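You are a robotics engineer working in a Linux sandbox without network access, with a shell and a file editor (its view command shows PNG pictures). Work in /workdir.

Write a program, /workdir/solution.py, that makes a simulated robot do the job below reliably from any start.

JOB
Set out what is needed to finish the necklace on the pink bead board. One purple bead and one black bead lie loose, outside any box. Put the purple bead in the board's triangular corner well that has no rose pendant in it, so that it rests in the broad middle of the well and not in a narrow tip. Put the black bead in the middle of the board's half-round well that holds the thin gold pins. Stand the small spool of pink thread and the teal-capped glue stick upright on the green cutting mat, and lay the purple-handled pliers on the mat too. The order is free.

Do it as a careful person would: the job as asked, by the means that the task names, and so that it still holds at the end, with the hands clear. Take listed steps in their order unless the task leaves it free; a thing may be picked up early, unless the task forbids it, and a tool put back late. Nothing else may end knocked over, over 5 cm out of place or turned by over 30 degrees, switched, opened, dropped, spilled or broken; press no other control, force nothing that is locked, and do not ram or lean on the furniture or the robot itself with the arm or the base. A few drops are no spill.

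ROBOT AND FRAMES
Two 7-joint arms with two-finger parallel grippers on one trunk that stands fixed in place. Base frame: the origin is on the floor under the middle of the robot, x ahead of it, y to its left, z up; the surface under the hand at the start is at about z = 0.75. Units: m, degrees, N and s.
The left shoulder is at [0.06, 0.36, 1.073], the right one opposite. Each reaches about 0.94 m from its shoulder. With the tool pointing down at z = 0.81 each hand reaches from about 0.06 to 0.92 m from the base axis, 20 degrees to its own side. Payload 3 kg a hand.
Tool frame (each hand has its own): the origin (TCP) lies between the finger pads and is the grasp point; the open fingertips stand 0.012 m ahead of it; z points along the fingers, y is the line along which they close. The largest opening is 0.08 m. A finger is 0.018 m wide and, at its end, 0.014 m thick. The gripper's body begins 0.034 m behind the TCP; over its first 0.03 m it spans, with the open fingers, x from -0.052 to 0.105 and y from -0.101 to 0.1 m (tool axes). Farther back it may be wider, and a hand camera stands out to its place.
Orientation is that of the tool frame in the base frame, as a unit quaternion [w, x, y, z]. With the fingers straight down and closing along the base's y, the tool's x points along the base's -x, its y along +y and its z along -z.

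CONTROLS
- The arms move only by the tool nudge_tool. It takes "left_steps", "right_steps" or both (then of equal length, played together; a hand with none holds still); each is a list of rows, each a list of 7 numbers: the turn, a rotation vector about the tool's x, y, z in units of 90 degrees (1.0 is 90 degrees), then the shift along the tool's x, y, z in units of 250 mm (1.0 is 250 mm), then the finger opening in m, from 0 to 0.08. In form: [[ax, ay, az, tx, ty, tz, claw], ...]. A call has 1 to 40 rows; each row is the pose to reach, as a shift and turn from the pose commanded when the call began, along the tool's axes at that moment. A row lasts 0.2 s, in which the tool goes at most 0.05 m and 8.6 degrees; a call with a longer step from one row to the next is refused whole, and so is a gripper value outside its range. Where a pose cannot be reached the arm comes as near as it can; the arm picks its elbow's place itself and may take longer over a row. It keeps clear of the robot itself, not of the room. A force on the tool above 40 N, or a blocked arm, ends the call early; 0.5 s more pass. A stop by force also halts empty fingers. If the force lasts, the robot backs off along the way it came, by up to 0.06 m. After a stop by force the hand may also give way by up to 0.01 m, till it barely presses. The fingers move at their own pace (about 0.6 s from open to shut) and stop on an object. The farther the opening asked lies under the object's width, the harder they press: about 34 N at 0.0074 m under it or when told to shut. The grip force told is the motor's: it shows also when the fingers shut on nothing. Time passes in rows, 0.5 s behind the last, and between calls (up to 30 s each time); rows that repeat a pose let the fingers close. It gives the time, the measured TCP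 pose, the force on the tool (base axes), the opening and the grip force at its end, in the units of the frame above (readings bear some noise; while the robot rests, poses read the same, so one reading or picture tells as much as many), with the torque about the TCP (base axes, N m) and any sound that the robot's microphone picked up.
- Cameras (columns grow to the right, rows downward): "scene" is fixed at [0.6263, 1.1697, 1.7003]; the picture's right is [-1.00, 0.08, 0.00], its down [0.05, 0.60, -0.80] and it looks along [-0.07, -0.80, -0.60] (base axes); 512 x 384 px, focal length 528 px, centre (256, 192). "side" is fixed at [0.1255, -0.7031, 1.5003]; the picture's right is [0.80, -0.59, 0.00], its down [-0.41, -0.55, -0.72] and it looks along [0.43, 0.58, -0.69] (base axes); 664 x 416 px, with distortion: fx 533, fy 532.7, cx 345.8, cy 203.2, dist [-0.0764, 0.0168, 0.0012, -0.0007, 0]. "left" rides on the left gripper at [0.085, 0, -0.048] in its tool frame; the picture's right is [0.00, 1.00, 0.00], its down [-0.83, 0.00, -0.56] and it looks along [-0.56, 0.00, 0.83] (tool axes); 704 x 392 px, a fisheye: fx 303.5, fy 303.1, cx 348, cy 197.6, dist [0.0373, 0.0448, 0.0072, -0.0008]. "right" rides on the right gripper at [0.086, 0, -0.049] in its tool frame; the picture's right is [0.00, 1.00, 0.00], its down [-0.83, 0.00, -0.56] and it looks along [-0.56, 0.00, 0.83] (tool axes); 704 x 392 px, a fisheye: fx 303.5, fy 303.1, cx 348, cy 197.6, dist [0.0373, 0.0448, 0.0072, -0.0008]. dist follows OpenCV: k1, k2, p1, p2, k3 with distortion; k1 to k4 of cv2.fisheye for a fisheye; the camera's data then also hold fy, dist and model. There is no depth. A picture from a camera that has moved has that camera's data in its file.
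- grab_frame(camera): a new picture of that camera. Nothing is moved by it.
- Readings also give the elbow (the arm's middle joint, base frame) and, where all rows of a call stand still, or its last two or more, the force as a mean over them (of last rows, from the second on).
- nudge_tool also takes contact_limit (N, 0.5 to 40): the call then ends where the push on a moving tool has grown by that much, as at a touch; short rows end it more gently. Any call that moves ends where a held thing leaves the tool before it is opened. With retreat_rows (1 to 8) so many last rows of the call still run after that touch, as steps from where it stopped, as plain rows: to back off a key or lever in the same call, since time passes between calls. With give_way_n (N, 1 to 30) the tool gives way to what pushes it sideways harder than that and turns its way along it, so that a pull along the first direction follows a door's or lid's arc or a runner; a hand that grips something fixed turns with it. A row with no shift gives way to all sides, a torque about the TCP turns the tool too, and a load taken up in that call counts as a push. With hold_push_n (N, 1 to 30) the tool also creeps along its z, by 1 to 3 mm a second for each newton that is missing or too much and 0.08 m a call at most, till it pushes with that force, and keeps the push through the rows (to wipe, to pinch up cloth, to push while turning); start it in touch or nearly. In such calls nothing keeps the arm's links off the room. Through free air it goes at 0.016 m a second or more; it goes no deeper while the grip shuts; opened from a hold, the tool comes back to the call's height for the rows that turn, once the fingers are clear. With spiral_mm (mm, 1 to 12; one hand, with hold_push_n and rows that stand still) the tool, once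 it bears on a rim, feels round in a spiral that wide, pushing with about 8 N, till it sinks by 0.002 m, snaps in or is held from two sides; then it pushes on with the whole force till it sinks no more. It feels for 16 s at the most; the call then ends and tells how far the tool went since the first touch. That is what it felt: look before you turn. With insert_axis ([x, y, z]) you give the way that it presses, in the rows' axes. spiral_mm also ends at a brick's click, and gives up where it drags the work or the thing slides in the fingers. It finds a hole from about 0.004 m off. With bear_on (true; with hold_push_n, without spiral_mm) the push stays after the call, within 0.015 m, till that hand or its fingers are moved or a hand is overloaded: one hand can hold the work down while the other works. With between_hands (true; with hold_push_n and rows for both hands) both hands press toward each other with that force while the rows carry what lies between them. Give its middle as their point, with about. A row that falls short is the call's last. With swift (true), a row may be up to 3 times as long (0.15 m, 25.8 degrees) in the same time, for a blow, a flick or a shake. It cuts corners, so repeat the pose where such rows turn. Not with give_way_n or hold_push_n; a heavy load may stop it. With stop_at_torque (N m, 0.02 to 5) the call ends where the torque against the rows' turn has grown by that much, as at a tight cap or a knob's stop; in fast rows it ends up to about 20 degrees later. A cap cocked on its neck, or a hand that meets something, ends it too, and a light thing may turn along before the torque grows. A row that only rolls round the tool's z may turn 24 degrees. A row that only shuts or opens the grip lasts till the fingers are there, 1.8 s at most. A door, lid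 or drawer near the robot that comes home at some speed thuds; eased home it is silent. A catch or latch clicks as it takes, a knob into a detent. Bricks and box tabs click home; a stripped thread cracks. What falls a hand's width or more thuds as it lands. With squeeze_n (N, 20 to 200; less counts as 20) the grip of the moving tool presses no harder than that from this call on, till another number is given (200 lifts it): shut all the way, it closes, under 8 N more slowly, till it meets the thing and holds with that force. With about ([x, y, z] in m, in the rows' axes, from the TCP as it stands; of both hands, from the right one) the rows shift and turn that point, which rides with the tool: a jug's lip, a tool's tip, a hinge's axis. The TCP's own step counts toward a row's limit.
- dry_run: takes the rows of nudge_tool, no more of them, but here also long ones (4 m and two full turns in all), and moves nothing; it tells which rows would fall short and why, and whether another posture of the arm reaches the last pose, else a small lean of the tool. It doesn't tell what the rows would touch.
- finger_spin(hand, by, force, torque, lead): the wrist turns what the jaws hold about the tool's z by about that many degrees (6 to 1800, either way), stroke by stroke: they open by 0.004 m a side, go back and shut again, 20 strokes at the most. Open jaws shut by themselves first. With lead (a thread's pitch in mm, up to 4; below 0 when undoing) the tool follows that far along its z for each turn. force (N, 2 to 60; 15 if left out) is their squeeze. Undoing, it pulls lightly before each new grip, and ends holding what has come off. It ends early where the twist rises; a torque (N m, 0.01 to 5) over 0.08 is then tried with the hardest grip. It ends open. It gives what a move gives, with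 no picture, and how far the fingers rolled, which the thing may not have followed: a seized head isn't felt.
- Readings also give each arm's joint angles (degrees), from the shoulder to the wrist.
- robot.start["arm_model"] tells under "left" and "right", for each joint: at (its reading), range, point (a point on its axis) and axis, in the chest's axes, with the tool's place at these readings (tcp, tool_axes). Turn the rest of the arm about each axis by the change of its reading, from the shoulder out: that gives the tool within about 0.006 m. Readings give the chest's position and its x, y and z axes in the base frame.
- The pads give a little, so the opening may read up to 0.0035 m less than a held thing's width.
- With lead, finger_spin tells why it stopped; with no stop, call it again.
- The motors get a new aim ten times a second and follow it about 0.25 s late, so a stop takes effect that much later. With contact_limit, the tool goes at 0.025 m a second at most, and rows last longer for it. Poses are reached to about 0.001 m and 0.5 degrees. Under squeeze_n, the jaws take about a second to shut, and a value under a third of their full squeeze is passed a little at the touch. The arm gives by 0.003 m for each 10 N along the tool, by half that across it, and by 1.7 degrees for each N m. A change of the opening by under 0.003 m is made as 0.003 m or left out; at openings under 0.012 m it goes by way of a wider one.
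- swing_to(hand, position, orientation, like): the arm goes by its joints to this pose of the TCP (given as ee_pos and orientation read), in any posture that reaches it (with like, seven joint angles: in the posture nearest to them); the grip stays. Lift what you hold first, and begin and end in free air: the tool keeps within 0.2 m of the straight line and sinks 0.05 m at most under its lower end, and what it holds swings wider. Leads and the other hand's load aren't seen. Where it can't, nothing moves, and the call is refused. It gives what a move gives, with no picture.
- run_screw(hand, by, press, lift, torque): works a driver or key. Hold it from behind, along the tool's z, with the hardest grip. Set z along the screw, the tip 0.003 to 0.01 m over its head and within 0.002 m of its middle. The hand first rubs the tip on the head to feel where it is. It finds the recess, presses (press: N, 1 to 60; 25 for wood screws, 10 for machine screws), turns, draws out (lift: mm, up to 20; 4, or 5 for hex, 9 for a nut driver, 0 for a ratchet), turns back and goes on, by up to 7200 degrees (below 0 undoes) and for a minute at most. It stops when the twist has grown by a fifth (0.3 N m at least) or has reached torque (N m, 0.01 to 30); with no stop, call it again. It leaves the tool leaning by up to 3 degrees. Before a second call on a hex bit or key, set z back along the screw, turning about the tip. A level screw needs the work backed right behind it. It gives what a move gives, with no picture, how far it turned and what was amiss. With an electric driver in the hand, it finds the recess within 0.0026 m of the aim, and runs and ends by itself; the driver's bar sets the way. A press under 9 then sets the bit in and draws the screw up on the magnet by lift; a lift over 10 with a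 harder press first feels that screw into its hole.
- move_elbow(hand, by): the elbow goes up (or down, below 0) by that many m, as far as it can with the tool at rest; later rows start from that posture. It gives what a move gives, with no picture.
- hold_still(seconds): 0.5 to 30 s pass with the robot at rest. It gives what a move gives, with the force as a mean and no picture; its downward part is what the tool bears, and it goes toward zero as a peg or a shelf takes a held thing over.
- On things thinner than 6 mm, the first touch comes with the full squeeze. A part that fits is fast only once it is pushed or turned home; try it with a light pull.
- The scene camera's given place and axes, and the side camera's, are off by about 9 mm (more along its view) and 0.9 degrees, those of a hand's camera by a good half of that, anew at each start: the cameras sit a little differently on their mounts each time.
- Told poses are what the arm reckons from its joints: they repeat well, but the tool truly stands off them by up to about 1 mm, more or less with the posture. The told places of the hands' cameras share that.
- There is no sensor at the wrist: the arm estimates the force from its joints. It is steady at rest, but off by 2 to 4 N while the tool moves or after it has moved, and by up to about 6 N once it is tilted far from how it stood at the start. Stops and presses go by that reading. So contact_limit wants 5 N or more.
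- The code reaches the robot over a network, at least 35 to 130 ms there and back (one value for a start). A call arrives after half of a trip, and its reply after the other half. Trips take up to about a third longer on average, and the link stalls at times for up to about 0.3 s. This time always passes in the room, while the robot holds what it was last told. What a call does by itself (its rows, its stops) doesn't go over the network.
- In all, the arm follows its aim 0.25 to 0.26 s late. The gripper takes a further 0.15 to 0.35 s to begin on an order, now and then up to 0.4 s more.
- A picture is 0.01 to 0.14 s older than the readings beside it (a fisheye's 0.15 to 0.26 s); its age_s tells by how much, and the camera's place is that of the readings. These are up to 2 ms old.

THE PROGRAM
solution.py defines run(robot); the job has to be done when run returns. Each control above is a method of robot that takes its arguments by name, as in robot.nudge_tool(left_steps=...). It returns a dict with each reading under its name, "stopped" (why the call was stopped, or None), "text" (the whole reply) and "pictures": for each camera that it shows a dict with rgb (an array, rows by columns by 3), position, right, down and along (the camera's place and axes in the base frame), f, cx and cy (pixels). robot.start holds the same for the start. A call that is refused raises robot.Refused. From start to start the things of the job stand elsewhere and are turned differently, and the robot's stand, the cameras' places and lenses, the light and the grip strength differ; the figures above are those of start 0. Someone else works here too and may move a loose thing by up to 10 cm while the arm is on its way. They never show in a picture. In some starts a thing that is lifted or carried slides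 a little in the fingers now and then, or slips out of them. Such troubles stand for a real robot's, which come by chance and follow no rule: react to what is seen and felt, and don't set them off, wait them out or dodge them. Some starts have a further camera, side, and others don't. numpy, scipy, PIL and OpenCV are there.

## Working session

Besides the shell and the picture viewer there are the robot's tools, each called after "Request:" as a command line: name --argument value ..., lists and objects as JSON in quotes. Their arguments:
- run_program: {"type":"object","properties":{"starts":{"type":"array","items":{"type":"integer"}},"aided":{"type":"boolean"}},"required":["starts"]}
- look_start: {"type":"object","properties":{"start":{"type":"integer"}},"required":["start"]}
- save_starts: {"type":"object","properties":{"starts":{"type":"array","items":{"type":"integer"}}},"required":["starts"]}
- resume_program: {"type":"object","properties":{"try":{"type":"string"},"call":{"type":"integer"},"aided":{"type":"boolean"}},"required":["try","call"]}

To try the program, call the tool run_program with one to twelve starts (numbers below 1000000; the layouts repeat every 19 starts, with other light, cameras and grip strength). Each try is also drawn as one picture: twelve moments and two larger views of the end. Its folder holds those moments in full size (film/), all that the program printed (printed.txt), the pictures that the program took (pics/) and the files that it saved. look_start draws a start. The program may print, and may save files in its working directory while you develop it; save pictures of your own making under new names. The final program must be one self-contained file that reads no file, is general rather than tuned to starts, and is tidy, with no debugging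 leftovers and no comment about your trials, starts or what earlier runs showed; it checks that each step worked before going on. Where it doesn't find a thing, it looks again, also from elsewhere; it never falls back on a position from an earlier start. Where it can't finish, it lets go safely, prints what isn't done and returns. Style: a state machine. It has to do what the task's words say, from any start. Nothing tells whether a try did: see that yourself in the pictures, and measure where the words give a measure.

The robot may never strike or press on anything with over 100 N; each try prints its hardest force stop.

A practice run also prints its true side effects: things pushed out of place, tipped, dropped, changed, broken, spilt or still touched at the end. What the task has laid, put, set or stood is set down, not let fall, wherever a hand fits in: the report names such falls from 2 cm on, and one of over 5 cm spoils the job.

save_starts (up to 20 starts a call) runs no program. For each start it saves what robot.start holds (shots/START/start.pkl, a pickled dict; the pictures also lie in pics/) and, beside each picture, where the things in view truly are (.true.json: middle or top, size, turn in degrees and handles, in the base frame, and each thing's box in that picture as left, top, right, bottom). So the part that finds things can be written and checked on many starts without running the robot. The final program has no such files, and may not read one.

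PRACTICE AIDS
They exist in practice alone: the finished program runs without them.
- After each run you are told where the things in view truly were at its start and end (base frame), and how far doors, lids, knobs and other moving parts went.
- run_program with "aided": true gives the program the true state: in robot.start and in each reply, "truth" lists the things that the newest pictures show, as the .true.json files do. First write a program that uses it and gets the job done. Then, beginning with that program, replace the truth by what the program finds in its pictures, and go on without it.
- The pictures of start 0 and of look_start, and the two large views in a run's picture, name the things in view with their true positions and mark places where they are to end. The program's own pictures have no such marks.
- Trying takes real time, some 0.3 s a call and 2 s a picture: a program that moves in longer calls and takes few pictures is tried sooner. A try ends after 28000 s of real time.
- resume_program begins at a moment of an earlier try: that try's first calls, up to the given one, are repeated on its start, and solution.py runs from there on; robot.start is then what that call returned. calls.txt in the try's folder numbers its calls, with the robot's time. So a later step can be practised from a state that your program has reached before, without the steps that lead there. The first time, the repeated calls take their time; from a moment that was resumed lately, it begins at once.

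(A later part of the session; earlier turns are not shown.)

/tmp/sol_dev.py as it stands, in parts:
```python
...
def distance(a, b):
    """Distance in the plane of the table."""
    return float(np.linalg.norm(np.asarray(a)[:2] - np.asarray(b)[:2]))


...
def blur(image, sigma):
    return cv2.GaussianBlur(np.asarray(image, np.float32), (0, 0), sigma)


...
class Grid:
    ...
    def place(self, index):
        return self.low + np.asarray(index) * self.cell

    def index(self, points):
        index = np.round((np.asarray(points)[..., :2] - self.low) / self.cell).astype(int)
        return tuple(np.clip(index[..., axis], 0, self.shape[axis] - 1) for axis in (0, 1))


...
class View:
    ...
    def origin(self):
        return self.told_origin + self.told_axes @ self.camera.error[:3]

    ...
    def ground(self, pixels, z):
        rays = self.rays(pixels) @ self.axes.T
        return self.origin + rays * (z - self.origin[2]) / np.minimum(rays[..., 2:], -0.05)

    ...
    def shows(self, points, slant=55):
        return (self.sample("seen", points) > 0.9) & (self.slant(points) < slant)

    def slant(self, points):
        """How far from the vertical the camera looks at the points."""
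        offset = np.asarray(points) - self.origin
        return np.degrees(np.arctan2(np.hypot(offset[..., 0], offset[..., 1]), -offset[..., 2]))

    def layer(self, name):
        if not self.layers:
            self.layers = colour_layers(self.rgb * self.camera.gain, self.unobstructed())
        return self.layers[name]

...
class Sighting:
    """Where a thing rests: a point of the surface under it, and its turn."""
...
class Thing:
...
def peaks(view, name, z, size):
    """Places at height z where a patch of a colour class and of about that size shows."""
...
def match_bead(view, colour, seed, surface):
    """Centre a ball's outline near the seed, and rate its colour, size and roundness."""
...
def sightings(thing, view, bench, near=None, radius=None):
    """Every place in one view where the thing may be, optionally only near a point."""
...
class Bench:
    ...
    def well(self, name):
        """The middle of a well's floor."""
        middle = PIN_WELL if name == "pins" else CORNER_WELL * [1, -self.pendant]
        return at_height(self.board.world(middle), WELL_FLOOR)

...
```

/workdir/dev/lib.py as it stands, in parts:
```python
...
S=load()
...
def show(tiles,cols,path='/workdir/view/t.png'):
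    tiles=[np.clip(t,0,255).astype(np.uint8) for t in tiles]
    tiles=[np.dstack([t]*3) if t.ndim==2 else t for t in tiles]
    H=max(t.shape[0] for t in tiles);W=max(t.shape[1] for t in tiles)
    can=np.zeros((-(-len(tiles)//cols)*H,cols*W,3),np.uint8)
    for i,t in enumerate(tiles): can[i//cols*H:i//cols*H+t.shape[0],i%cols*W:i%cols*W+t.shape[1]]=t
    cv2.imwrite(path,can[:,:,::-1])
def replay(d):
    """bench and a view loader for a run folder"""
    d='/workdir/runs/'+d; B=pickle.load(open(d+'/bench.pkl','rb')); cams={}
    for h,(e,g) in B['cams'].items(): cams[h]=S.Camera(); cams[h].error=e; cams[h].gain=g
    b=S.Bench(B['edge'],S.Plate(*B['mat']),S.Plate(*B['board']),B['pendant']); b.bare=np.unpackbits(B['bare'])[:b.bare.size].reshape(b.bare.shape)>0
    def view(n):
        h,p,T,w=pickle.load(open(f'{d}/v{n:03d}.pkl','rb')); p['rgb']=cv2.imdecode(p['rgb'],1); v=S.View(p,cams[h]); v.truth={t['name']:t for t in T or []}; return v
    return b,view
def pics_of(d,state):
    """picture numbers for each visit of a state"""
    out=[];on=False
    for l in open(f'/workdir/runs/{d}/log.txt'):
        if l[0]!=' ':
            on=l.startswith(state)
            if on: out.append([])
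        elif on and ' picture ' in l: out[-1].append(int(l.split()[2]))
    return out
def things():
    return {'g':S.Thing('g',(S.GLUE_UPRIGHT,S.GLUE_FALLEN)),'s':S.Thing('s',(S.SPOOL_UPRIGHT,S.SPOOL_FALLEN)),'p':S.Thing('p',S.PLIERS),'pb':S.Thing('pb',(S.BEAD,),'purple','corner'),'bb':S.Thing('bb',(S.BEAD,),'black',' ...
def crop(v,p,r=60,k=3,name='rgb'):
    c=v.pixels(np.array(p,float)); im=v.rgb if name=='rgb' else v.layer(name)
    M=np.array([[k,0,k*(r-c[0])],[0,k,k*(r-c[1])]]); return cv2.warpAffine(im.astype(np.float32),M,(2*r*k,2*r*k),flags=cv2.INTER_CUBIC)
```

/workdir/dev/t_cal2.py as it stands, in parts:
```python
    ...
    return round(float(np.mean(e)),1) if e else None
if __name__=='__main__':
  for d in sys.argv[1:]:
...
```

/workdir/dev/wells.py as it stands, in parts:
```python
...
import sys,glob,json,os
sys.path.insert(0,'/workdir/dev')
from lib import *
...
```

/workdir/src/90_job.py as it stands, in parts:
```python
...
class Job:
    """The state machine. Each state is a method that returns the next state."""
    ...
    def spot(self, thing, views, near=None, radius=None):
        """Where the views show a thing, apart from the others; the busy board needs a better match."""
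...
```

Request:
run_program --starts '[61,71,59,60]' --aided true

```text
start 61: the program ran to its end; ended at 361 s after 192 calls; force stops 0; side effects: none; picture: runs/020_start61/film.png
truly, at the start (base frame, m): 8 mm purple pearl bead middle [0.444, -0.183, 0.754], turned -90.0 degrees; bead board corner well top [0.744, 0.008, 0.755], turned -90.0 degrees; 8 mm black pearl bead middle [0.49, -0.035, 0.754], turned 99.0 degrees; bead board pin well top [0.813, 0.092, 0.755], turned -90.0 degrees; thread spool middle [0.624, 0.081, 0.771], turned 102.0 degrees; cutting mat middle [0.868, 0.1, 0.751], turned -90.0 degrees; glue stick middle [0.56, 0.3, 0.79], turned -90.0 degrees; pliers middle [0.664, -0.289, 0.758], turned -157.0 degrees; glue stick cap middle [0.56, 0.3, 0.831], turned -90.0 degrees; rose pendant middle [0.73, 0.165, 0.769], turned -90.0 degrees; beading line spool middle [0.821, 0.316, 0.773], turned -90.0 degrees; bead organiser lid middle [0.91, -0.167, 0.777], turned to -0.0 degrees (shut 0.0, open 110.0); bead organiser box middle [0.91, -0.168, 0.764], turned -89.0 degrees; ruler middle [0.8, -0.43, 0.751], turned 2.0 degrees; 4 mm silver ring lid middle [0.869, 0.273, 0.767], turned to -0.0 degrees (shut 0.0, open 105.0); 4 mm gold ring lid middle [0.869, 0.241, 0.767], turned to -0.0 degrees (shut 0.0, open 105.0)
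truly, at the end (base frame, m): bead board corner well top [0.744, 0.008, 0.755], turned -90.0 degrees; bead board pin well top [0.813, 0.092, 0.755], turned -90.0 degrees; thread spool middle [0.672, 0.169, 0.774], turned 102.0 degrees; cutting mat middle [0.868, 0.1, 0.751], turned -90.0 degrees; glue stick middle [0.68, 0.329, 0.793], turned -90.0 degrees; pliers middle [0.731, -0.11, 0.761], turned 136.0 degrees; glue stick cap middle [0.68, 0.329, 0.834], turned -90.0 degrees
truly, parts that move: bead organiser lid turns from 0 (shut) to 110 (open) degrees: -0 at the start, -0 to -0 on the way, -0 at the end; 4 mm silver ring lid turns from 0 (shut) to 105 (open) degrees: -0 at the start, -0 to -0 on the way, -0 at the end; 4 mm gold ring lid turns from 0 (shut) to 105 (open) degrees: -0 at the start, -0 to -0 on the way, -0 at the end; kitchen scale tare button slides from 0 (shut) to 2 (open) mm: -0 at the start, -0 to -0 on the way, -0 at the end; 5 mm gold ring lid turns from 0 (shut) to 105 (open) degrees: -0 at the start, -0 to -0 on the way, -0 at the end; 5 mm silver ring lid turns from 0 (shut) to 105 (open) degrees: -0 at the start, -0 to -0 on the way, -0 at the end; 6 mm gold ring lid turns from 0 (shut) to 105 (open) degrees: -0 at the start, -0 to -0 on the way, -0 at the end; 6 mm silver ring lid turns from 0 (shut) to 105 (open) degrees: -0 at the start, -0 to -0 on the way, -0 at the end
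pur [0.0, 1.0, 4.0]; bla [6.0, -1.0, 4.0]; glu tilt 0 z 0.793; spo tilt 0 z 0.774; pli tilt 1 z 0.761
tries [1, 2, 1, 1, 1] calls 192 pictures 56 clock 360.9

start 71: the program ran to its end; ended at 383 s after 194 calls; force stops 0; side effects: none; picture: runs/020_start71/film.png
truly, at the start (base frame, m): 8 mm purple pearl bead middle [0.544, -0.285, 0.754], turned 105.0 degrees; bead board corner well top [0.744, -0.092, 0.755], turned -90.0 degrees; 8 mm black pearl bead middle [0.456, -0.183, 0.754], turned 88.0 degrees; bead board pin well top [0.813, -0.007, 0.755], turned -90.0 degrees; thread spool middle [0.52, -0.025, 0.771], turned 7.0 degrees; cutting mat middle [0.868, 0.0, 0.751], turned -90.0 degrees; glue stick middle [0.56, 0.2, 0.79], turned -90.0 degrees; pliers middle [0.425, -0.342, 0.758], turned -89.0 degrees; glue stick cap middle [0.56, 0.2, 0.831], turned -90.0 degrees; rose pendant middle [0.73, 0.066, 0.769], turned -90.0 degrees; bead organiser lid middle [0.91, -0.267, 0.777], turned to -0.0 degrees (shut 0.0, open 110.0); bead organiser box middle [0.91, -0.268, 0.764], turned -89.0 degrees; beading line spool middle [0.821, 0.216, 0.773], turned -90.0 degrees; ruler middle [0.8, -0.53, 0.751], turned 2.0 degrees; 4 mm gold ring lid middle [0.869, 0.141, 0.767], turned to -0.0 degrees (shut 0.0, open 105.0); 4 mm silver ring lid middle [0.869, 0.173, 0.767], turned to -0.0 degrees (shut 0.0, open 105.0)
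truly, at the end (base frame, m): bead board corner well top [0.746, -0.093, 0.755], turned -89.0 degrees; bead board pin well top [0.815, -0.009, 0.755], turned -89.0 degrees; thread spool middle [0.671, 0.031, 0.774], turned 6.0 degrees; cutting mat middle [0.868, 0.0, 0.751], turned -90.0 degrees; glue stick middle [0.682, 0.19, 0.793], turned -91.0 degrees; pliers middle [0.753, -0.229, 0.761], turned 30.0 degrees
truly, parts that move: bead organiser lid turns from 0 (shut) to 110 (open) degrees: -0 at the start, -0 to -0 on the way, -0 at the end; 4 mm gold ring lid turns from 0 (shut) to 105 (open) degrees: -0 at the start, -0 to -0 on the way, -0 at the end; 4 mm silver ring lid turns from 0 (shut) to 105 (open) degrees: -0 at the start, -0 to -0 on the way, -0 at the end; 5 mm gold ring lid turns from 0 (shut) to 105 (open) degrees: -0 at the start, -0 to -0 on the way, -0 at the end; 5 mm silver ring lid turns from 0 (shut) to 105 (open) degrees: -0 at the start, -0 to -0 on the way, -0 at the end; 6 mm gold ring lid turns from 0 (shut) to 105 (open) degrees: -0 at the start, -0 to -0 on the way, -0 at the end; 6 mm silver ring lid turns from 0 (shut) to 105 (open) degrees: -0 at the start, -0 to -0 on the way, -0 at the end; 7 mm gold ring lid turns from 0 (shut) to 105 (open) degrees: -0 at the start, -0 to -0 on the way, -0 at the end
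pur [2.0, 1.0, 4.0]; bla [5.0, -6.0, 4.0]; glu tilt 0 z 0.793; spo tilt 0 z 0.774; pli tilt 1 z 0.761
tries [1, 1, 1, 1, 1] calls 194 pictures 55 clock 382.8

start 59: the program ran to its end; ended at 452 s after 208 calls; force stops 0; side effects: none; picture: runs/020_start59/film.png
truly, at the start (base frame, m): 8 mm purple pearl bead middle [0.374, -0.001, 0.754], turned -60.0 degrees; bead board corner well top [0.644, -0.042, 0.755], turned -90.0 degrees; 8 mm black pearl bead middle [0.449, -0.071, 0.754], turned -33.0 degrees; bead board pin well top [0.713, 0.042, 0.755], turned -90.0 degrees; thread spool middle [0.418, -0.006, 0.771], turned -89.0 degrees; cutting mat middle [0.768, 0.05, 0.751], turned -90.0 degrees; glue stick middle [0.46, 0.25, 0.79], turned -90.0 degrees; pliers middle [0.39, -0.309, 0.758], turned -76.0 degrees; glue stick cap middle [0.46, 0.25, 0.831], turned -90.0 degrees; beading line spool middle [0.721, 0.266, 0.773], turned -90.0 degrees; rose pendant middle [0.63, 0.115, 0.769], turned -90.0 degrees; 4 mm silver ring lid middle [0.769, 0.223, 0.767], turned to -0.0 degrees (shut 0.0, open 105.0); 4 mm gold ring lid middle [0.769, 0.191, 0.767], turned to -0.0 degrees (shut 0.0, open 105.0); 5 mm silver ring lid middle [0.79, 0.224, 0.767], turned to -0.0 degrees (shut 0.0, open 105.0); 5 mm gold ring lid middle [0.79, 0.19, 0.767], turned to -0.0 degrees (shut 0.0, open 105.0); 6 mm silver ring lid middle [0.809, 0.224, 0.767], turned to -0.0 degrees (shut 0.0, open 105.0)
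truly, at the end (base frame, m): bead board corner well top [0.644, -0.043, 0.755], turned -90.0 degrees; bead board pin well top [0.714, 0.042, 0.755], turned -90.0 degrees; thread spool middle [0.572, 0.08, 0.774], turned -90.0 degrees; cutting mat middle [0.768, 0.05, 0.751], turned -90.0 degrees; glue stick middle [0.58, 0.229, 0.793], turned -90.0 degrees; pliers middle [0.628, -0.18, 0.761], turned -46.0 degrees; microfibre cloth middle [0.658, 0.583, 0.753], its own corners [[0.553, 0.681, 0.754], [0.558, 0.484, 0.753], [0.756, 0.488, 0.753], [0.752, 0.685, 0.754]], 100% lying open; teaspoon middle [0.64, -0.55, 0.757], turned -5.0 degrees; kitchen scale tare button middle [0.609, -0.796, 0.769], slid to -0.0 (shut 0.0, open 0.002); gift box middle [0.64, 0.75, 0.764], turned -84.0 degrees; glue stick cap middle [0.58, 0.229, 0.834], turned -90.0 degrees; ruler middle [0.7, -0.48, 0.751], turned 2.0 degrees
truly, parts that move: 4 mm silver ring lid turns from 0 (shut) to 105 (open) degrees: -0 at the start, -0 to -0 on the way, -0 at the end; 4 mm gold ring lid turns from 0 (shut) to 105 (open) degrees: -0 at the start, -0 to -0 on the way, -0 at the end; 5 mm silver ring lid turns from 0 (shut) to 105 (open) degrees: -0 at the start, -0 to -0 on the way, -0 at the end; 5 mm gold ring lid turns from 0 (shut) to 105 (open) degrees: -0 at the start, -0 to -0 on the way, -0 at the end; 6 mm silver ring lid turns from 0 (shut) to 105 (open) degrees: -0 at the start, -0 to -0 on the way, -0 at the end; bead organiser lid turns from 0 (shut) to 110 (open) degrees: -0 at the start, -0 to -0 on the way, -0 at the end; kitchen scale tare button slides from 0 (shut) to 2 (open) mm: -0 at the start, -0 to -0 on the way, -0 at the end; 6 mm gold ring lid turns from 0 (shut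) to 105 (open) degrees: -0 at the start, -0 to -0 on the way, -0 at the end
pur [1.0, 1.0, 4.0]; bla [-3.0, 3.0, 4.0]; glu tilt 0 z 0.793; spo tilt 0 z 0.774; pli tilt 1 z 0.761
tries [1, 1, 1, 1, 2] calls 208 pictures 54 clock 452.0

start 60: the program ran to its end; ended at 329 s after 177 calls; force stops 0; side effects: none; picture: runs/020_start60/film.png
truly, at the start (base frame, m): 8 mm purple pearl bead middle [0.525, -0.151, 0.754], turned -108.0 degrees; bead board corner well top [0.694, -0.042, 0.755], turned -90.0 degrees; 8 mm black pearl bead middle [0.633, -0.283, 0.754], turned -78.0 degrees; bead board pin well top [0.763, 0.042, 0.755], turned -90.0 degrees; thread spool middle [0.567, 0.057, 0.771], turned 4.0 degrees; cutting mat middle [0.818, 0.05, 0.751], turned -90.0 degrees; glue stick middle [0.51, 0.25, 0.79], turned -90.0 degrees; pliers middle [0.713, -0.356, 0.758], turned 80.0 degrees; glue stick cap middle [0.51, 0.25, 0.831], turned -90.0 degrees; rose pendant middle [0.68, 0.115, 0.769], turned -90.0 degrees; beading line spool middle [0.771, 0.266, 0.773], turned -90.0 degrees; 4 mm gold ring lid middle [0.819, 0.191, 0.767], turned to -0.0 degrees (shut 0.0, open 105.0); 4 mm silver ring lid middle [0.819, 0.223, 0.767], turned to -0.0 degrees (shut 0.0, open 105.0); bead design board middle [0.816, 0.043, 0.759], turned -90.0 degrees; bead organiser lid middle [0.86, -0.217, 0.777], turned to -0.0 degrees (shut 0.0, open 110.0); 5 mm gold ring lid middle [0.84, 0.19, 0.767], turned to -0.0 degrees (shut 0.0, open 105.0)
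truly, at the end (base frame, m): bead board corner well top [0.695, -0.042, 0.755], turned -90.0 degrees; bead board pin well top [0.765, 0.043, 0.755], turned -90.0 degrees; thread spool middle [0.62, 0.08, 0.774], turned 2.0 degrees; cutting mat middle [0.818, 0.05, 0.751], turned -90.0 degrees; glue stick middle [0.631, 0.278, 0.793], turned -90.0 degrees; pliers middle [0.668, -0.145, 0.761], turned 120.0 degrees; glue stick cap middle [0.631, 0.278, 0.834], turned -90.0 degrees; microfibre cloth middle [0.708, 0.583, 0.753], its own corners [[0.603, 0.681, 0.754], [0.608, 0.484, 0.753], [0.806, 0.488, 0.753], [0.802, 0.685, 0.754]], 100% lying open; teaspoon middle [0.69, -0.55, 0.757], turned -5.0 degrees
truly, parts that move: 4 mm gold ring lid turns from 0 (shut) to 105 (open) degrees: -0 at the start, -0 to -0 on the way, -0 at the end; 4 mm silver ring lid turns from 0 (shut) to 105 (open) degrees: -0 at the start, -0 to -0 on the way, -0 at the end; bead organiser lid turns from 0 (shut) to 110 (open) degrees: -0 at the start, -0 to -0 on the way, -0 at the end; 5 mm gold ring lid turns from 0 (shut) to 105 (open) degrees: -0 at the start, -0 to -0 on the way, -0 at the end; 5 mm silver ring lid turns from 0 (shut) to 105 (open) degrees: -0 at the start, -0 to -0 on the way, -0 at the end; 6 mm gold ring lid turns from 0 (shut) to 105 (open) degrees: -0 at the start, -0 to -0 on the way, -0 at the end; 6 mm silver ring lid turns from 0 (shut) to 105 (open) degrees: -0 at the start, -0 to -0 on the way, -0 at the end
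pur [-1.0, 1.0, 4.0]; bla [6.0, -1.0, 4.0]; glu tilt 0 z 0.793; spo tilt 0 z 0.774; pli tilt 1 z 0.761
tries [1, 1, 1, 1, 1] calls 177 pictures 51 clock 329.2
```

```bash
cd /workdir; for s in 59 71 60; do echo "=== $s"; awk '/^PLAN black/{p=1} /^REVIEW/{p=0} p' runs/020_start$s/log.txt | grep -v picture | grep -v "^  -> " | sed -e 's/ J \[[^]]*\]//' | cut -c1-150 | awk '/^SET_DOWN|^PLAN|^GRASP|^CHECK/{q=1} /^APPROACH|^CARRY|^LIFT/{q=0; print} q' | tail -n +14 | head -70; done
```

```text
=== 59
   #154 t=351.7 r n=1 [0.7216, 0.0437, 0.7775] w 0.0063 F [0.7, -0.1, 1.2] guard  
      inhand black bead [-0.5, -0.1, 7.6] tilt 7
   #155 t=353.3 r n=4 [0.7219, 0.0439, 0.7767] w 0.0063 F [1.7, 0.3, 1.6] guard stopped in row 4 (right hand): the force on the tool changed by as muc
      inhand black bead [-1.4, 0.5, 7.9] tilt 8
   #156 t=354.9 r n=5 [0.7219, 0.044, 0.7767] w 0.0063 F [1.5, 0.4, 1.5]   
      inhand black bead [-1.3, 0.4, 7.9] tilt 7
   #157 t=356.4 r n=3 [0.7218, 0.0435, 0.7767] w 0.0063 F [1.6, 0.3, 1.2] guard stopped in row 3 (right hand): the force on the tool changed by as muc
      inhand black bead [-1.3, -0.1, 7.9] tilt 7
   #158 t=358.0 r n=5 [0.7218, 0.0436, 0.7767] w 0.0063 F [1.5, 0.3, 1.0]   
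      inhand black bead [-1.3, -0.2, 7.9] tilt 7
      truth 8 mm black pearl bead [0.724, 0.045, 0.759] yaw -59.0 tilt 37
   #159 t=359.8 r n=5 [0.7218, 0.0436, 0.7768] w 0.0152 F [1.3, 0.3, 1.1]   
      inhand black bead [-0.3, 0.8, 18.0] tilt 37
CHECK black bead
   #160 t=361.6 r n=6 [0.7216, 0.0438, 0.9199] w 0.0154 F [1.0, -1.1, -1.1]   
   #161 t=366.2 r n=20 [0.3495, -0.549, 1.0009] w 0.08 F [1.1, 0.6, -0.6]   
   #162 t=368.8 r swing_to [0.3499, -0.5502, 0.9995] 
   #163 t=372.8 l n=17 [0.6713, 0.0407, 0.9332] w 0.0794 F [0.4, -0.6, 0.8]   
   #165 t=375.9 l n=12 [0.6904, 0.0763, 0.9355] w 0.0794 F [0.1, -1.4, 0.0]   
  spot black bead 2 views: (0, [0.7248, 0.0457, 0.755], 0.0, 0.83) err [0.8, 0.7]
PLAN black bead
  plan left pick [0.7198, 0.0457, 0.7689, 0.0, 0.0] put [0.709, 0.0456, 0.7835, -30.0, 0.0] level 0.7959 open 0.022 goal [0.7134, 0.0431, 0.755] 0.0 c
APPROACH black bead
GRASP black bead
   #171 t=386.3 l n=2 [0.7196, 0.0447, 0.776] w 0.0215 F [1.2, -1.2, 1.0] guard  
   #172 t=387.7 l n=4 [0.7194, 0.0448, 0.7712] w 0.0215 F [0.2, -0.6, 1.5] guard  
   #173 t=390.3 l n=11 [0.7196, 0.0449, 0.7695] w 0.0215 F [0.6, -0.8, 2.5] guard stopped in row 10 (left hand): the force on the tool changed by as m
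   #174 t=392.9 l n=5 [0.7196, 0.045, 0.7696] w 0.0065 F [0.7, -0.9, 1.8]   
LIFT black bead
CARRY black bead
SET_DOWN black bead
      truth 8 mm black pearl bead [0.713, 0.043, 0.78] yaw -89.0 tilt 39
   #177 t=398.2 l n=1 [0.7087, 0.0453, 0.7903] w 0.0065 F [-0.4, -1.6, 1.2] guard  
      inhand black bead [-4.9, 0.2, 10.3] tilt 39
      truth 8 mm black pearl bead [0.713, 0.043, 0.775] yaw -89.0 tilt 39
   #178 t=399.7 l n=4 [0.7088, 0.0458, 0.7853] w 0.0065 F [0.0, -1.6, 1.7] guard  
      inhand black bead [-5.1, -0.3, 10.3] tilt 39
      truth 8 mm black pearl bead [0.713, 0.044, 0.773] yaw -89.0 tilt 39
   #179 t=401.1 l n=4 [0.7088, 0.0459, 0.7828] w 0.0065 F [0.6, -1.6, 1.8] guard  
      inhand black bead [-4.6, 0.5, 9.8] tilt 39
      truth 8 mm black pearl bead [0.711, 0.045, 0.759] yaw -85.0 tilt 13
   #180 t=403.1 l n=5 [0.7088, 0.0459, 0.7827] w 0.0154 F [0.7, -1.7, 1.7]   
      inhand black bead [-2.4, 0.4, 23.7] tilt 13
CHECK black bead
   #181 t=404.9 l n=6 [0.7089, 0.0466, 0.9192] w 0.0154 F [2.0, -0.4, 0.4]   
   #182 t=407.4 l n=7 [0.6911, 0.0762, 0.9343] w 0.08 F [0.8, -1.9, 0.3]   
   #184 t=410.6 l n=12 [0.6749, 0.0409, 0.9346] w 0.08 F [0.8, -1.9, 0.8]   
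  spot black bead 2 views: (0, [0.7117, 0.0463, 0.755], 0.0, 1.0) err [0.7, 1.3]
CHOOSE black bead
=== 71
   #150 t=308.8 r n=1 [0.8215, -0.0113, 0.7799] w 0.0063 F [-1.5, 1.3, 1.0] guard  
      inhand black bead [-1.0, 0.6, 7.4] tilt 18
      truth 8 mm black pearl bead [0.824, -0.011, 0.769] yaw 75.0 tilt 18
   #151 t=310.1 r n=4 [0.8217, -0.0117, 0.7758] w 0.0063 F [0.7, 2.1, 1.3] guard  
      inhand black bead [-0.7, 0.1, 7.2] tilt 18
   #152 t=312.4 r n=15 [0.8218, -0.0114, 0.7757] w 0.0063 F [-0.5, 1.6, 1.4] guard stopped in row 9 (right hand): the force on the tool changed by as 
      inhand black bead [-0.5, 0.8, 8.1] tilt 18
   #153 t=314.0 r n=5 [0.8219, -0.0115, 0.7757] w 0.0063 F [-0.6, 1.4, 1.2]   
      inhand black bead [-0.5, 0.9, 8.1] tilt 18
   #154 t=314.7 r n=1 [0.8212, -0.0109, 0.7756] w 0.0063 F [-1.0, 1.4, 2.0] guard  
      inhand black bead [-1.0, 0.1, 8.1] tilt 18
   #155 t=316.7 r n=12 [0.822, -0.0109, 0.7754] w 0.0063 F [-1.1, 0.2, 0.9] guard stopped in row 7 (right hand): the force on the tool changed by as m
      inhand black bead [-0.3, 0.3, 7.7] tilt 18
   #156 t=318.3 r n=5 [0.822, -0.0108, 0.7754] w 0.0063 F [-1.0, 0.3, 0.6]   
      inhand black bead [-0.3, 0.2, 7.7] tilt 18
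      truth 8 mm black pearl bead [0.82, -0.015, 0.759] yaw 150.0 tilt 125
   #157 t=320.2 r n=5 [0.822, -0.0107, 0.7755] w 0.0152 F [-0.4, 1.7, 1.1]   
      inhand black bead [7.0, -3.7, 15.3] tilt 125
CHECK black bead
   #158 t=322.3 r n=7 [0.8218, -0.0112, 0.9199] w 0.0152 F [-1.4, 2.6, -1.6]   
   #159 t=324.3 r n=7 [0.6877, 0.0, 0.9583] w 0.0798 F [1.5, 1.4, -0.8]   
      truth 8 mm purple pearl bead [0.748, -0.092, 0.759] yaw 98.0 tilt 46
   #161 t=327.3 r n=12 [0.7402, -0.1132, 0.9582] w 0.0798 F [-0.3, 0.4, -0.3]   
  spot black bead 2 views: None 
   #163 t=329.8 r n=11 [0.7889, -0.0548, 0.936] w 0.0798 F [-0.3, -0.2, 0.4]   
  deviation 42.0 mm ['right hand out of reach, approached as far as the arm can']
   #165 t=330.9 r n=23 [0.7885, -0.0549, 0.9362] w 0.0798 F [1.6, 0.5, 0.8]   
  deviation 57.4 mm ['right hand out of reach, approached as far as the arm can']
  spot black bead 4 views: (0, [0.8201, -0.0183, 0.755], 0.0, 1.0) err [0.1, -3.3]
CHOOSE black bead
=== 60
      inhand black bead [3.1, 0.1, 9.3] tilt 14
      truth 8 mm black pearl bead [0.772, 0.042, 0.764] yaw 13.0 tilt 14
   #148 t=282.4 r n=4 [0.7725, 0.0422, 0.774] w 0.0064 F [-0.1, -2.4, -1.0] guard  
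      inhand black bead [2.9, -0.2, 9.6] tilt 14
      truth 8 mm black pearl bead [0.772, 0.042, 0.76] yaw 13.0 tilt 14
   #149 t=285.3 r n=12 [0.7723, 0.0421, 0.77] w 0.0064 F [-2.7, -1.9, 2.1] guard  
      inhand black bead [2.8, -0.1, 9.6] tilt 14
   #150 t=287.5 r n=5 [0.7721, 0.0421, 0.7701] w 0.0154 F [-0.9, -1.9, -1.2]   
      inhand black bead [3.8, -0.1, 10.5] tilt 14
CHECK black bead
   #151 t=289.4 r n=7 [0.7713, 0.0423, 0.9163] w 0.0154 F [0.1, -1.2, -2.0]   
   #152 t=291.2 r n=6 [0.6864, 0.0421, 0.9463] w 0.08 F [0.9, -1.4, -0.6]   
   #154 t=294.2 r n=12 [0.7246, -0.0249, 0.9461] w 0.08 F [-0.4, -1.9, -0.2]   
  spot black bead 2 views: (0, [0.7711, 0.0418, 0.755], 0.0, 1.0) err [0.1, -0.2]
CHOOSE black bead
```

```bash
cd /workdir && cat > dev/t_71.py <<'E'
import sys; sys.path.insert(0,'/workdir/dev')
from lib import *
d='020_start71'; b,view=replay(d); T=things(); tiles=[]
ns=pics_of(d,'CHECK black')[0]+pics_of(d,'REVIEW')[0][:4]
w=b.well('pins'); print(ns,w)
for n in ns:
    v=view(n); t=v.truth.get('8 mm black pearl bead')
    print(n,'slant',round(float(v.slant(w)),1),'truth',t and t['middle'],[(s.place.round(4).tolist(),round(s.score,2)) for s in S.sightings(T['bb'],v,b,w,0.05)])
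    tiles.append(crop(v,w+[0,0,.004],40,3))
show(tiles,4)
E
python dev/t_71.py
```

```text
[40, 41, 42, 43, 44, 45, 46, 47] [ 0.81225 -0.0085   0.755  ]Traceback (most recent call last):
  File "/workdir/dev/t_71.py", line 8, in <module>
    print(n,'slant',round(float(v.slant(w)),1),'truth',t and t['middle'],[(s.place.round(4).tolist(),round(s.score,2)) for s in S.sightings(T['bb'],v,b,w,0.05)])
                                                             ~^^^^^^^^^^
KeyError: 'middle'
```

View /workdir/view/t.png

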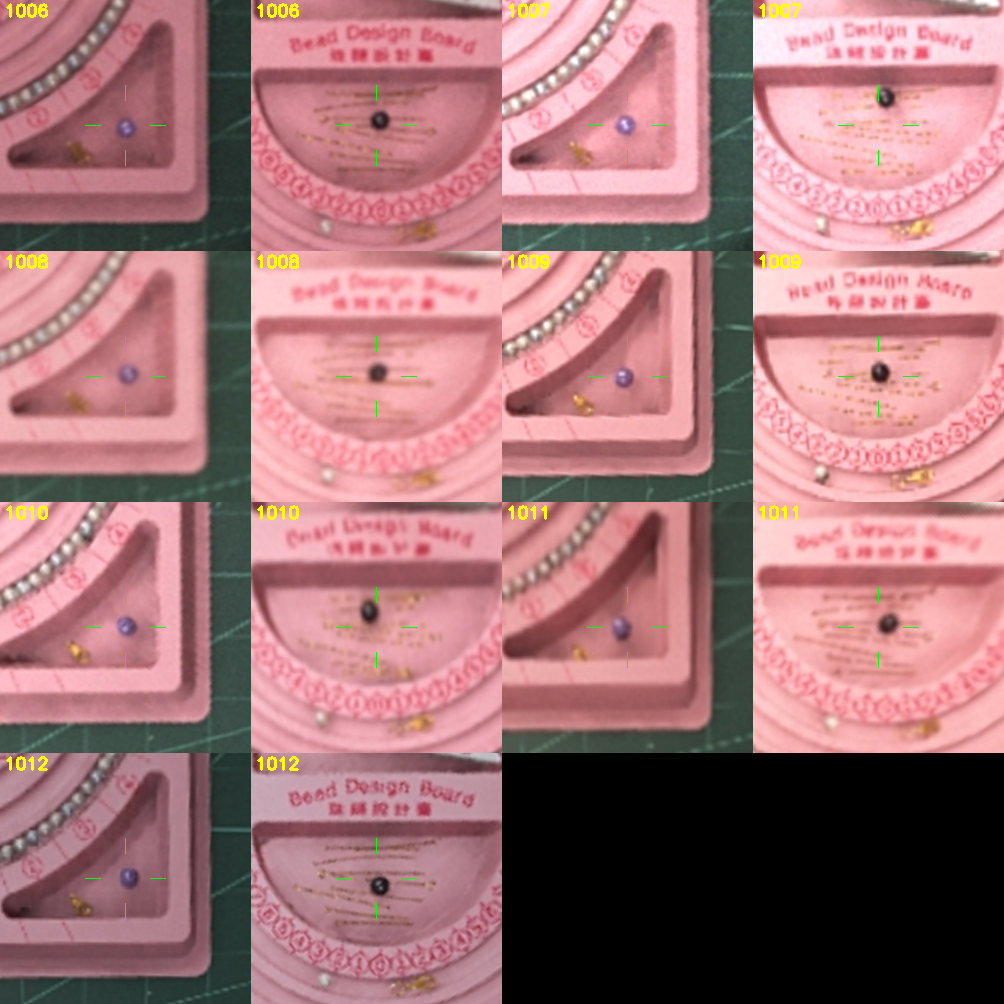

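```bash
cd /workdir && sed -i "s/t and t\['middle'\]/t and (t.get('middle') or t.get('centre') or t.get('center') or list(t.values())[1])/" dev/t_71.py && python dev/t_71.py
```

```text
[40, 41, 42, 43, 44, 45, 46, 47] [ 0.81225 -0.0085   0.755  ]
40 slant 41.4 truth [0.82, -0.015, 0.759] []
41 slant 41.9 truth [0.82, -0.015, 0.759] [([0.8201, -0.0183, 0.755], 1.0), ([0.8139, -0.0259, 0.766], 0.95)]
42 slant 27.7 truth [0.82, -0.015, 0.759] [([0.8196, -0.0177, 0.755], 1.0), ([0.8177, -0.0229, 0.766], 0.95)]
43 slant 27.8 truth [0.82, -0.015, 0.759] [([0.8198, -0.0187, 0.755], 1.0), ([0.8177, -0.0239, 0.766], 0.95)]
44 slant 42.2 truth [0.82, -0.015, 0.759] [([0.8198, -0.0183, 0.755], 1.0), ([0.8139, -0.0263, 0.766], 0.95)]
45 slant 40.3 truth [0.82, -0.015, 0.759] [([0.8561, -0.0004, 0.766], 0.44)]
46 slant 25.3 truth [0.82, -0.015, 0.759] [([0.8345, 0.0356, 0.755], 0.44), ([0.8286, 0.0357, 0.766], 0.44), ([0.8201, -0.0177, 0.755], 0.91), ([0.8149, -0.0152, 0.766], 0.86)]
47 slant 25.4 truth [0.82, -0.015, 0.759] [([0.8349, 0.0351, 0.755], 0.48), ([0.8289, 0.0351, 0.766], 0.48), ([0.8203, -0.018, 0.755], 0.95), ([0.815, -0.0156, 0.766], 0.91)]
```

View /workdir/view/t.png

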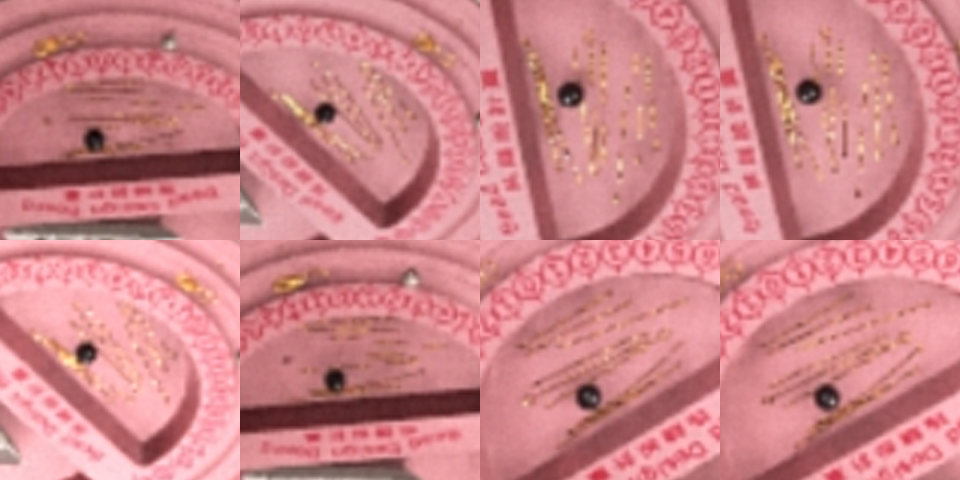

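```bash
cd /workdir && grep "spot " runs/020_start71/log.txt | cut -c1-120; cat > dev/t_71b.py <<'E'
import sys; sys.path.insert(0,'/workdir/dev')
from lib import *
d='020_start71'; b,view=replay(d); T=things(); tiles=[]
w=np.array([.82,-.018,.755])
for n in (40,45,41,42,46):
    v=view(n); print(n,'origin',v.origin.round(3),'cam err',v.camera.error.round(4))
    seeds=[s for s in S.peaks(v,'shade',.754,.004) if S.distance(s,w)<0.03]
    print('  seeds',[((s-w)[:2]*1000).round(0).tolist() for s in seeds], 'direct',round(S.match_bead(v,'black',w,.755).score,2), 'n',len(S.peaks(v,'shade',.754,.004)))
    tiles.append(crop(v,w+[0,0,.004],40,3,'shade'))
show(tiles,5)
E
python dev/t_71b.py
```

```text
  spot glue stick 14 views: (0, [0.56, 0.1987, 0.75], 0.0, 0.99) err [0.0, -1.3]
  spot pliers 14 views: (0, [0.4326, -0.3101, 0.75], -88.5, 0.94) err [1.2, -3.2]
  spot spool of thread 14 views: (0, [0.5213, -0.0276, 0.75], 0.0, 0.99) err [1.3, -2.6]
  spot purple bead 14 views: (0, [0.5439, -0.2877, 0.75], 0.0, 1.0) err [-0.1, -2.7]
  spot black bead 14 views: (0, [0.4561, -0.1853, 0.75], 0.0, 1.0) err [0.1, -2.3]
  spot glue stick 2 views: (0, [0.5585, 0.1998, 0.75], 0.0, 0.96) err [-1.5, -0.2]
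  spot glue stick 2 views: (0, [0.6802, 0.1888, 0.753], 0.0, 1.0) err [-1.8, -1.2]
  spot pliers 2 views: (0, [0.4323, -0.3082, 0.75], -88.5, 0.96) err [0.9, -1.3]
  spot pliers 2 views: (0, [0.7192, -0.2423, 0.753], 30.0, 0.93) err [0.0, -1.9]
  spot spool of thread 2 views: (0, [0.5202, -0.0278, 0.75], 0.0, 1.0) err [0.2, -2.8]
  spot spool of thread 2 views: (0, [0.6702, 0.0304, 0.753], 0.0, 0.98) err [-0.8, -0.6]
  spot purple bead 2 views: (0, [0.544, -0.2877, 0.75], 0.0, 1.0) err [0.0, -2.7]
  spot purple bead 2 views: (0, [0.7464, -0.093, 0.755], 0.0, 1.0) err [0.4, -2.0]
  spot black bead 2 views: (0, [0.4562, -0.1853, 0.75], 0.0, 1.0) err [0.2, -2.3]
  spot black bead 2 views: None 
  spot black bead 4 views: (0, [0.8201, -0.0183, 0.755], 0.0, 1.0) err [0.1, -3.3]
  spot black bead 2 views: None 
  spot black bead 4 views: (0, [0.8198, -0.0183, 0.755], 0.0, 1.0) err [-0.2, -3.3]
  spot purple bead 2 views: (0, [0.7483, -0.0942, 0.755], 0.0, 1.0) err [0.3, -2.2]
  spot spool of thread 2 views: (0, [0.6699, 0.0301, 0.753], 0.0, 0.98) err [-1.1, -0.9]
  spot pliers 2 views: (0, [0.7195, -0.2423, 0.753], 30.0, 0.93) err [0.3, -1.9]
  spot glue stick 2 views: (0, [0.6804, 0.1886, 0.753], 0.0, 1.0) err [-1.6, -1.4]
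40 origin [0.603 0.01  0.993] cam err [ 0.0039  0.0035  0.0058  0.0002 -0.0049  0.0082]
  seeds [[20.0, -11.0], [20.0, 1.0], [-18.0, 2.0]] direct 1.0 n 168
45 origin [0.611 0.005 0.994] cam err [ 0.0039  0.0035  0.0058  0.0002 -0.0049  0.0082]
  seeds [[20.0, -3.0]] direct 1.0 n 176
41 origin [ 0.688 -0.182  0.993] cam err [ 0.0039  0.0035  0.0058  0.0002 -0.0049  0.0082]
  seeds [[18.0, -1.0], [3.0, 3.0], [-22.0, 17.0]] direct 1.0 n 164
42 origin [ 0.779 -0.129  0.993] cam err [ 0.0039  0.0035  0.0058  0.0002 -0.0049  0.0082]
  seeds [[15.0, 11.0], [1.0, 2.0], [15.0, -11.0]] direct 1.0 n 200
46 origin [0.709 0.037 0.992] cam err [ 0.0039  0.0035  0.0058  0.0002 -0.0049  0.0082]
  seeds [[17.0, -12.0], [18.0, -3.0], [3.0, -1.0], [18.0, 21.0], [-23.0, -6.0], [-25.0, 15.0]] direct 0.91 n 189
```

```bash
cd /workdir && nproc && free -g | head -2 && cat > dev/t_seed.py <<'E'
import sys; sys.path.insert(0,'/workdir/dev')
from lib import *
import time, multiprocessing as mp
NAMES={'pb':'8 mm purple pearl bead','bb':'8 mm black pearl bead'}
def mk(k,cap):
    def peaks(view, name, z, size):
        sigma = max(0.5 * size * view.focal[0] / max(view.origin[2] - z, 0.05), 0.6)
        soft = S.blur(view.layer(name), sigma) / 255
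        window = np.ones((2 * int(k * sigma) + 3,) * 2, np.uint8)
        rows, columns = np.nonzero((soft == cv2.dilate(soft, window)) & (soft > 0.12))
        order = np.argsort(-soft[rows, columns])
        places = view.ground(np.c_[columns, rows][order], z)
        places, chosen = places[view.shows(places)], []
        while len(places) and len(chosen) < cap:
            chosen.append(places[0])
            places = places[np.linalg.norm(places - places[0], axis=1) > 1.5 * size]
        return chosen
    return peaks
VAR={'old':mk(2,200),'k1':mk(1,200),'k1c400':mk(1,400),'k.5c500':mk(.5,500)}
def run(d):
    b,view=replay(d); T=things(); R={}
    ns=sorted(int(os.path.basename(f)[1:4]) for f in glob.glob(f'/workdir/runs/{d}/v*.pkl'))
    for n in ns:
        v=view(n)
        for key,name in NAMES.items():
            t=v.truth.get(name)
            if not t: continue
            p=np.array([x for x in t.values() if isinstance(x,list) and len(x)==3][0])
            if p[2]>0.772 or not v.shows(p,50): continue
            where='board' if p[2]>0.7575 else 'table'
            for vn,f in VAR.items():
                S.peaks=f; t0=time.time(); F=[s for s in S.sightings(T[key],v,b,p,0.2) if s.score>0.55]
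                r=R.setdefault((key,where,vn),np.zeros(4))
                r+=[1,any(S.distance(s.place,p)<0.006 for s in F),sum(S.distance(s.place,p)>0.02 for s in F),time.time()-t0]
    return R
if __name__=='__main__':
    ds=[os.path.basename(d) for r in ('016','017','020') for d in sorted(glob.glob(f'/workdir/runs/{r}_*')) if os.path.exists(d+'/bench.pkl')]
    tot={}
    with mp.Pool(3) as P:
        for R in P.imap_unordered(run,ds):
            for k,v in R.items(): tot[k]=tot.get(k,0)+v
    for k in sorted(tot): print(k,'n %d hit %d false %d t/view %.2f'%(*tot[k][:3],tot[k][3]/tot[k][0]))
E
OMP_NUM_THREADS=1 timeout 570 python dev/t_seed.py
```

```text
2
               total        used        free      shared  buff/cache   available
Mem:               3           0           3           0           0           3
('bb', 'board', 'k.5c500') n 154 hit 139 false 137 t/view 0.46
('bb', 'board', 'k1') n 154 hit 139 false 129 t/view 0.34
('bb', 'board', 'k1c400') n 154 hit 139 false 129 t/view 0.43
('bb', 'board', 'old') n 154 hit 135 false 127 t/view 0.31
('bb', 'table', 'k.5c500') n 241 hit 236 false 36 t/view 0.09
('bb', 'table', 'k1') n 241 hit 236 false 32 t/view 0.07
('bb', 'table', 'k1c400') n 241 hit 236 false 32 t/view 0.08
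('bb', 'table', 'old') n 241 hit 236 false 31 t/view 0.06
('pb', 'board', 'k.5c500') n 225 hit 217 false 0 t/view 0.06
('pb', 'board', 'k1') n 225 hit 217 false 0 t/view 0.06
('pb', 'board', 'k1c400') n 225 hit 217 false 0 t/view 0.06
('pb', 'board', 'old') n 225 hit 217 false 0 t/view 0.05
('pb', 'table', 'k.5c500') n 270 hit 261 false 1 t/view 0.01
('pb', 'table', 'k1') n 270 hit 261 false 1 t/view 0.01
('pb', 'table', 'k1c400') n 270 hit 261 false 1 t/view 0.01
('pb', 'table', 'old') n 270 hit 261 false 0 t/view 0.01
```

```bash
cd /workdir && cat > dev/t_seed2.py <<'E'
import sys; sys.path.insert(0,'/workdir/dev')
from lib import *
from t_seed import VAR
from scipy.spatial.distance import cdist
import multiprocessing as mp, types
KEY={'glue':'g','spool':'s','pliers':'p','purple':'pb','black':'bb'}
def visits(d):
    out=[];pics=[]
    for l in open(f'/workdir/runs/{d}/log.txt'):
        if ' picture ' in l: pics.append(int(l.split()[2]))
        if l.startswith('  spot '):
            w=l.split(); n=int(w[w.index('views:')-1]); m=l.split('views: ')[1]
            place=None if m.startswith('None') else np.array(eval(m[m.index('['):m.index(']')+1]))
            out.append((KEY[w[1]],pics[-n:],place))
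    return out
def run(d):
    b,view=replay(d); T=things(); msgs=[]; cnt=0; job=S.Job.__new__(S.Job); job.bench=b; job.things=list(T.values())
    V=visits(d); cache={}
    for i,(key,ns,place) in enumerate(V):
        if len(ns)>4:
            if ns[0] not in cache: cache={ns[0]:[view(n) for n in ns]}
            vs=cache[ns[0]]; near=None
        else:
            cache={}; vs=[view(n) for n in ns]
            near=place if place is not None else next((p for k,_,p in V[i:] if k==key and p is not None),None)
        res={}
        for vn in ('old','k1'):
            S.peaks=VAR[vn]; res[vn]=job.spot(T[key],vs,near,0.2)
        a,c=res['old'],res['k1']; cnt+=1
        if (a is None)!=(c is None) or a and S.distance(a.place,c.place)>0.002:
            msgs.append(f'{d} {key} {ns[-1]} differs old {a and (a.place.round(4),round(a.score,2))} new {c and (c.place.round(4),round(c.score,2))}')
        if c and key in('bb','pb') and near is not None:
            decoy=S.Thing('x',(S.BEAD,)); decoy.seen=S.Sighting(S.SPOOL_UPRIGHT,c.place); job.things.append(decoy)
            for vn in ('old','k1'):
                S.peaks=VAR[vn]; f=job.spot(T[key],vs,near,0.2)
                if f: msgs.append(f'{d} {key} {ns[-1]} {vn} FALSE {(f.place-c.place).round(3)} {f.score:.2f}')
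            job.things.pop()
        if c: T[key].seen=c
    return cnt,msgs
if __name__=='__main__':
    ds=[os.path.basename(d) for r in ('016','017','020') for d in sorted(glob.glob(f'/workdir/runs/{r}_*')) if os.path.exists(d+'/bench.pkl')]
    n=0
    with mp.Pool(2) as P:
        for c,m in P.imap_unordered(run,ds): n+=c; [print(x,flush=True) for x in m]
    print(n,'visits')
E
OMP_NUM_THREADS=1 timeout 575 python dev/t_seed2.py 2>&1 | tail -40
```

```text
020_start60 pb 45 k1 FALSE [0. 0. 0.] 1.00
020_start59 pb 33 old FALSE [0. 0. 0.] 1.00
020_start59 pb 33 k1 FALSE [0. 0. 0.] 1.00
020_start59 pb 36 old FALSE [0. 0. 0.] 1.00
020_start59 pb 36 k1 FALSE [0. 0. 0.] 1.00
020_start59 bb 38 old FALSE [0. 0. 0.] 1.00
020_start59 bb 38 k1 FALSE [0. 0. 0.] 1.00
020_start59 bb 44 old FALSE [0. 0. 0.] 1.00
020_start59 bb 44 k1 FALSE [0. 0. 0.] 1.00
020_start59 bb 46 old FALSE [0. 0. 0.] 0.99
020_start59 bb 46 k1 FALSE [0. 0. 0.] 0.99
020_start59 pb 48 old FALSE [0. 0. 0.] 1.00
020_start59 pb 48 k1 FALSE [0. 0. 0.] 1.00
020_start61 pb 38 old FALSE [0. 0. 0.] 1.00
020_start61 pb 38 k1 FALSE [0. 0. 0.] 1.00
020_start61 pb 41 old FALSE [0. 0. 0.] 1.00
020_start61 pb 41 k1 FALSE [0. 0. 0.] 1.00
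020_start61 bb 43 old FALSE [0. 0. 0.] 1.00
020_start61 bb 43 k1 FALSE [0. 0. 0.] 1.00
020_start61 bb 46 old FALSE [0. 0. 0.] 0.96
020_start61 bb 46 k1 FALSE [0. 0. 0.] 0.96
020_start61 bb 48 old FALSE [0. 0. 0.] 0.99
020_start61 bb 48 k1 FALSE [0. 0. 0.] 0.99
020_start71 pb 33 old FALSE [0. 0. 0.] 1.00
020_start71 pb 33 k1 FALSE [0. 0. 0.] 1.00
020_start71 pb 36 old FALSE [0. 0. 0.] 1.00
020_start71 pb 36 k1 FALSE [0. 0. 0.] 1.00
020_start71 bb 38 old FALSE [0. 0. 0.] 1.00
020_start71 bb 38 k1 FALSE [0. 0. 0.] 1.00
020_start71 bb 41 differs old None new (array([ 0.8201, -0.0183,  0.755 ]), 1.0)
020_start71 bb 41 k1 FALSE [0. 0. 0.] 1.00
020_start71 bb 43 old FALSE [0. 0. 0.] 1.00
020_start71 bb 43 k1 FALSE [0. 0. 0.] 1.00
020_start71 bb 45 differs old None new (array([ 0.8198, -0.0183,  0.755 ]), 1.0)
020_start71 bb 45 k1 FALSE [0. 0. 0.] 1.00
020_start71 bb 47 old FALSE [-0. -0.  0.] 1.00
020_start71 bb 47 k1 FALSE [0. 0. 0.] 0.95
020_start71 pb 49 old FALSE [0. 0. 0.] 1.00
020_start71 pb 49 k1 FALSE [0. 0. 0.] 1.00
378 visits
```

```bash
cd /workdir && sed -i 's/S.Sighting(S.SPOOL_UPRIGHT,c.place)/S.Sighting(S.BEAD,c.place)/' dev/t_seed2.py && OMP_NUM_THREADS=1 timeout 575 python dev/t_seed2.py 2>&1 | tail -40
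```

```text
016_start45 bb 38 old FALSE [0.086 0.163 0.003] 0.61
016_start45 bb 38 k1 FALSE [0.086 0.163 0.003] 0.61
017_start57 bb 53 old FALSE [-0.165  0.008 -0.002] 0.62
017_start57 bb 53 k1 FALSE [-0.165  0.008 -0.002] 0.62
020_start71 bb 41 differs old None new (array([ 0.8201, -0.0183,  0.755 ]), 1.0)
020_start71 bb 45 differs old None new (array([ 0.8198, -0.0183,  0.755 ]), 1.0)
378 visits
```

```bash
cd /workdir && cat runs/01[3-7]_*/log.txt runs/020_*/log.txt | grep "  spot " | grep -v None | python -c "
import sys,re,collections
D=collections.defaultdict(list)
for l in sys.stdin:
    D[l.split()[1]].append(float(re.search(r', ([0-9.]+)\)',l)[1]))
for k,v in D.items(): print(k,len(v),sorted(v)[:14])
"
```

```text
glue 96 [0.89, 0.92, 0.92, 0.93, 0.93, 0.94, 0.94, 0.94, 0.94, 0.94, 0.94, 0.95, 0.95, 0.95]
pliers 100 [0.87, 0.87, 0.88, 0.88, 0.89, 0.89, 0.89, 0.89, 0.89, 0.89, 0.89, 0.89, 0.89, 0.9]
spool 109 [0.77, 0.83, 0.84, 0.86, 0.9, 0.9, 0.92, 0.92, 0.92, 0.93, 0.93, 0.94, 0.94, 0.94]
purple 102 [0.94, 0.99, 1.0, 1.0, 1.0, 1.0, 1.0, 1.0, 1.0, 1.0, 1.0, 1.0, 1.0, 1.0]
black 106 [0.75, 0.76, 0.83, 0.96, 0.96, 0.97, 0.99, 0.99, 0.99, 0.99, 0.99, 1.0, 1.0, 1.0]
```

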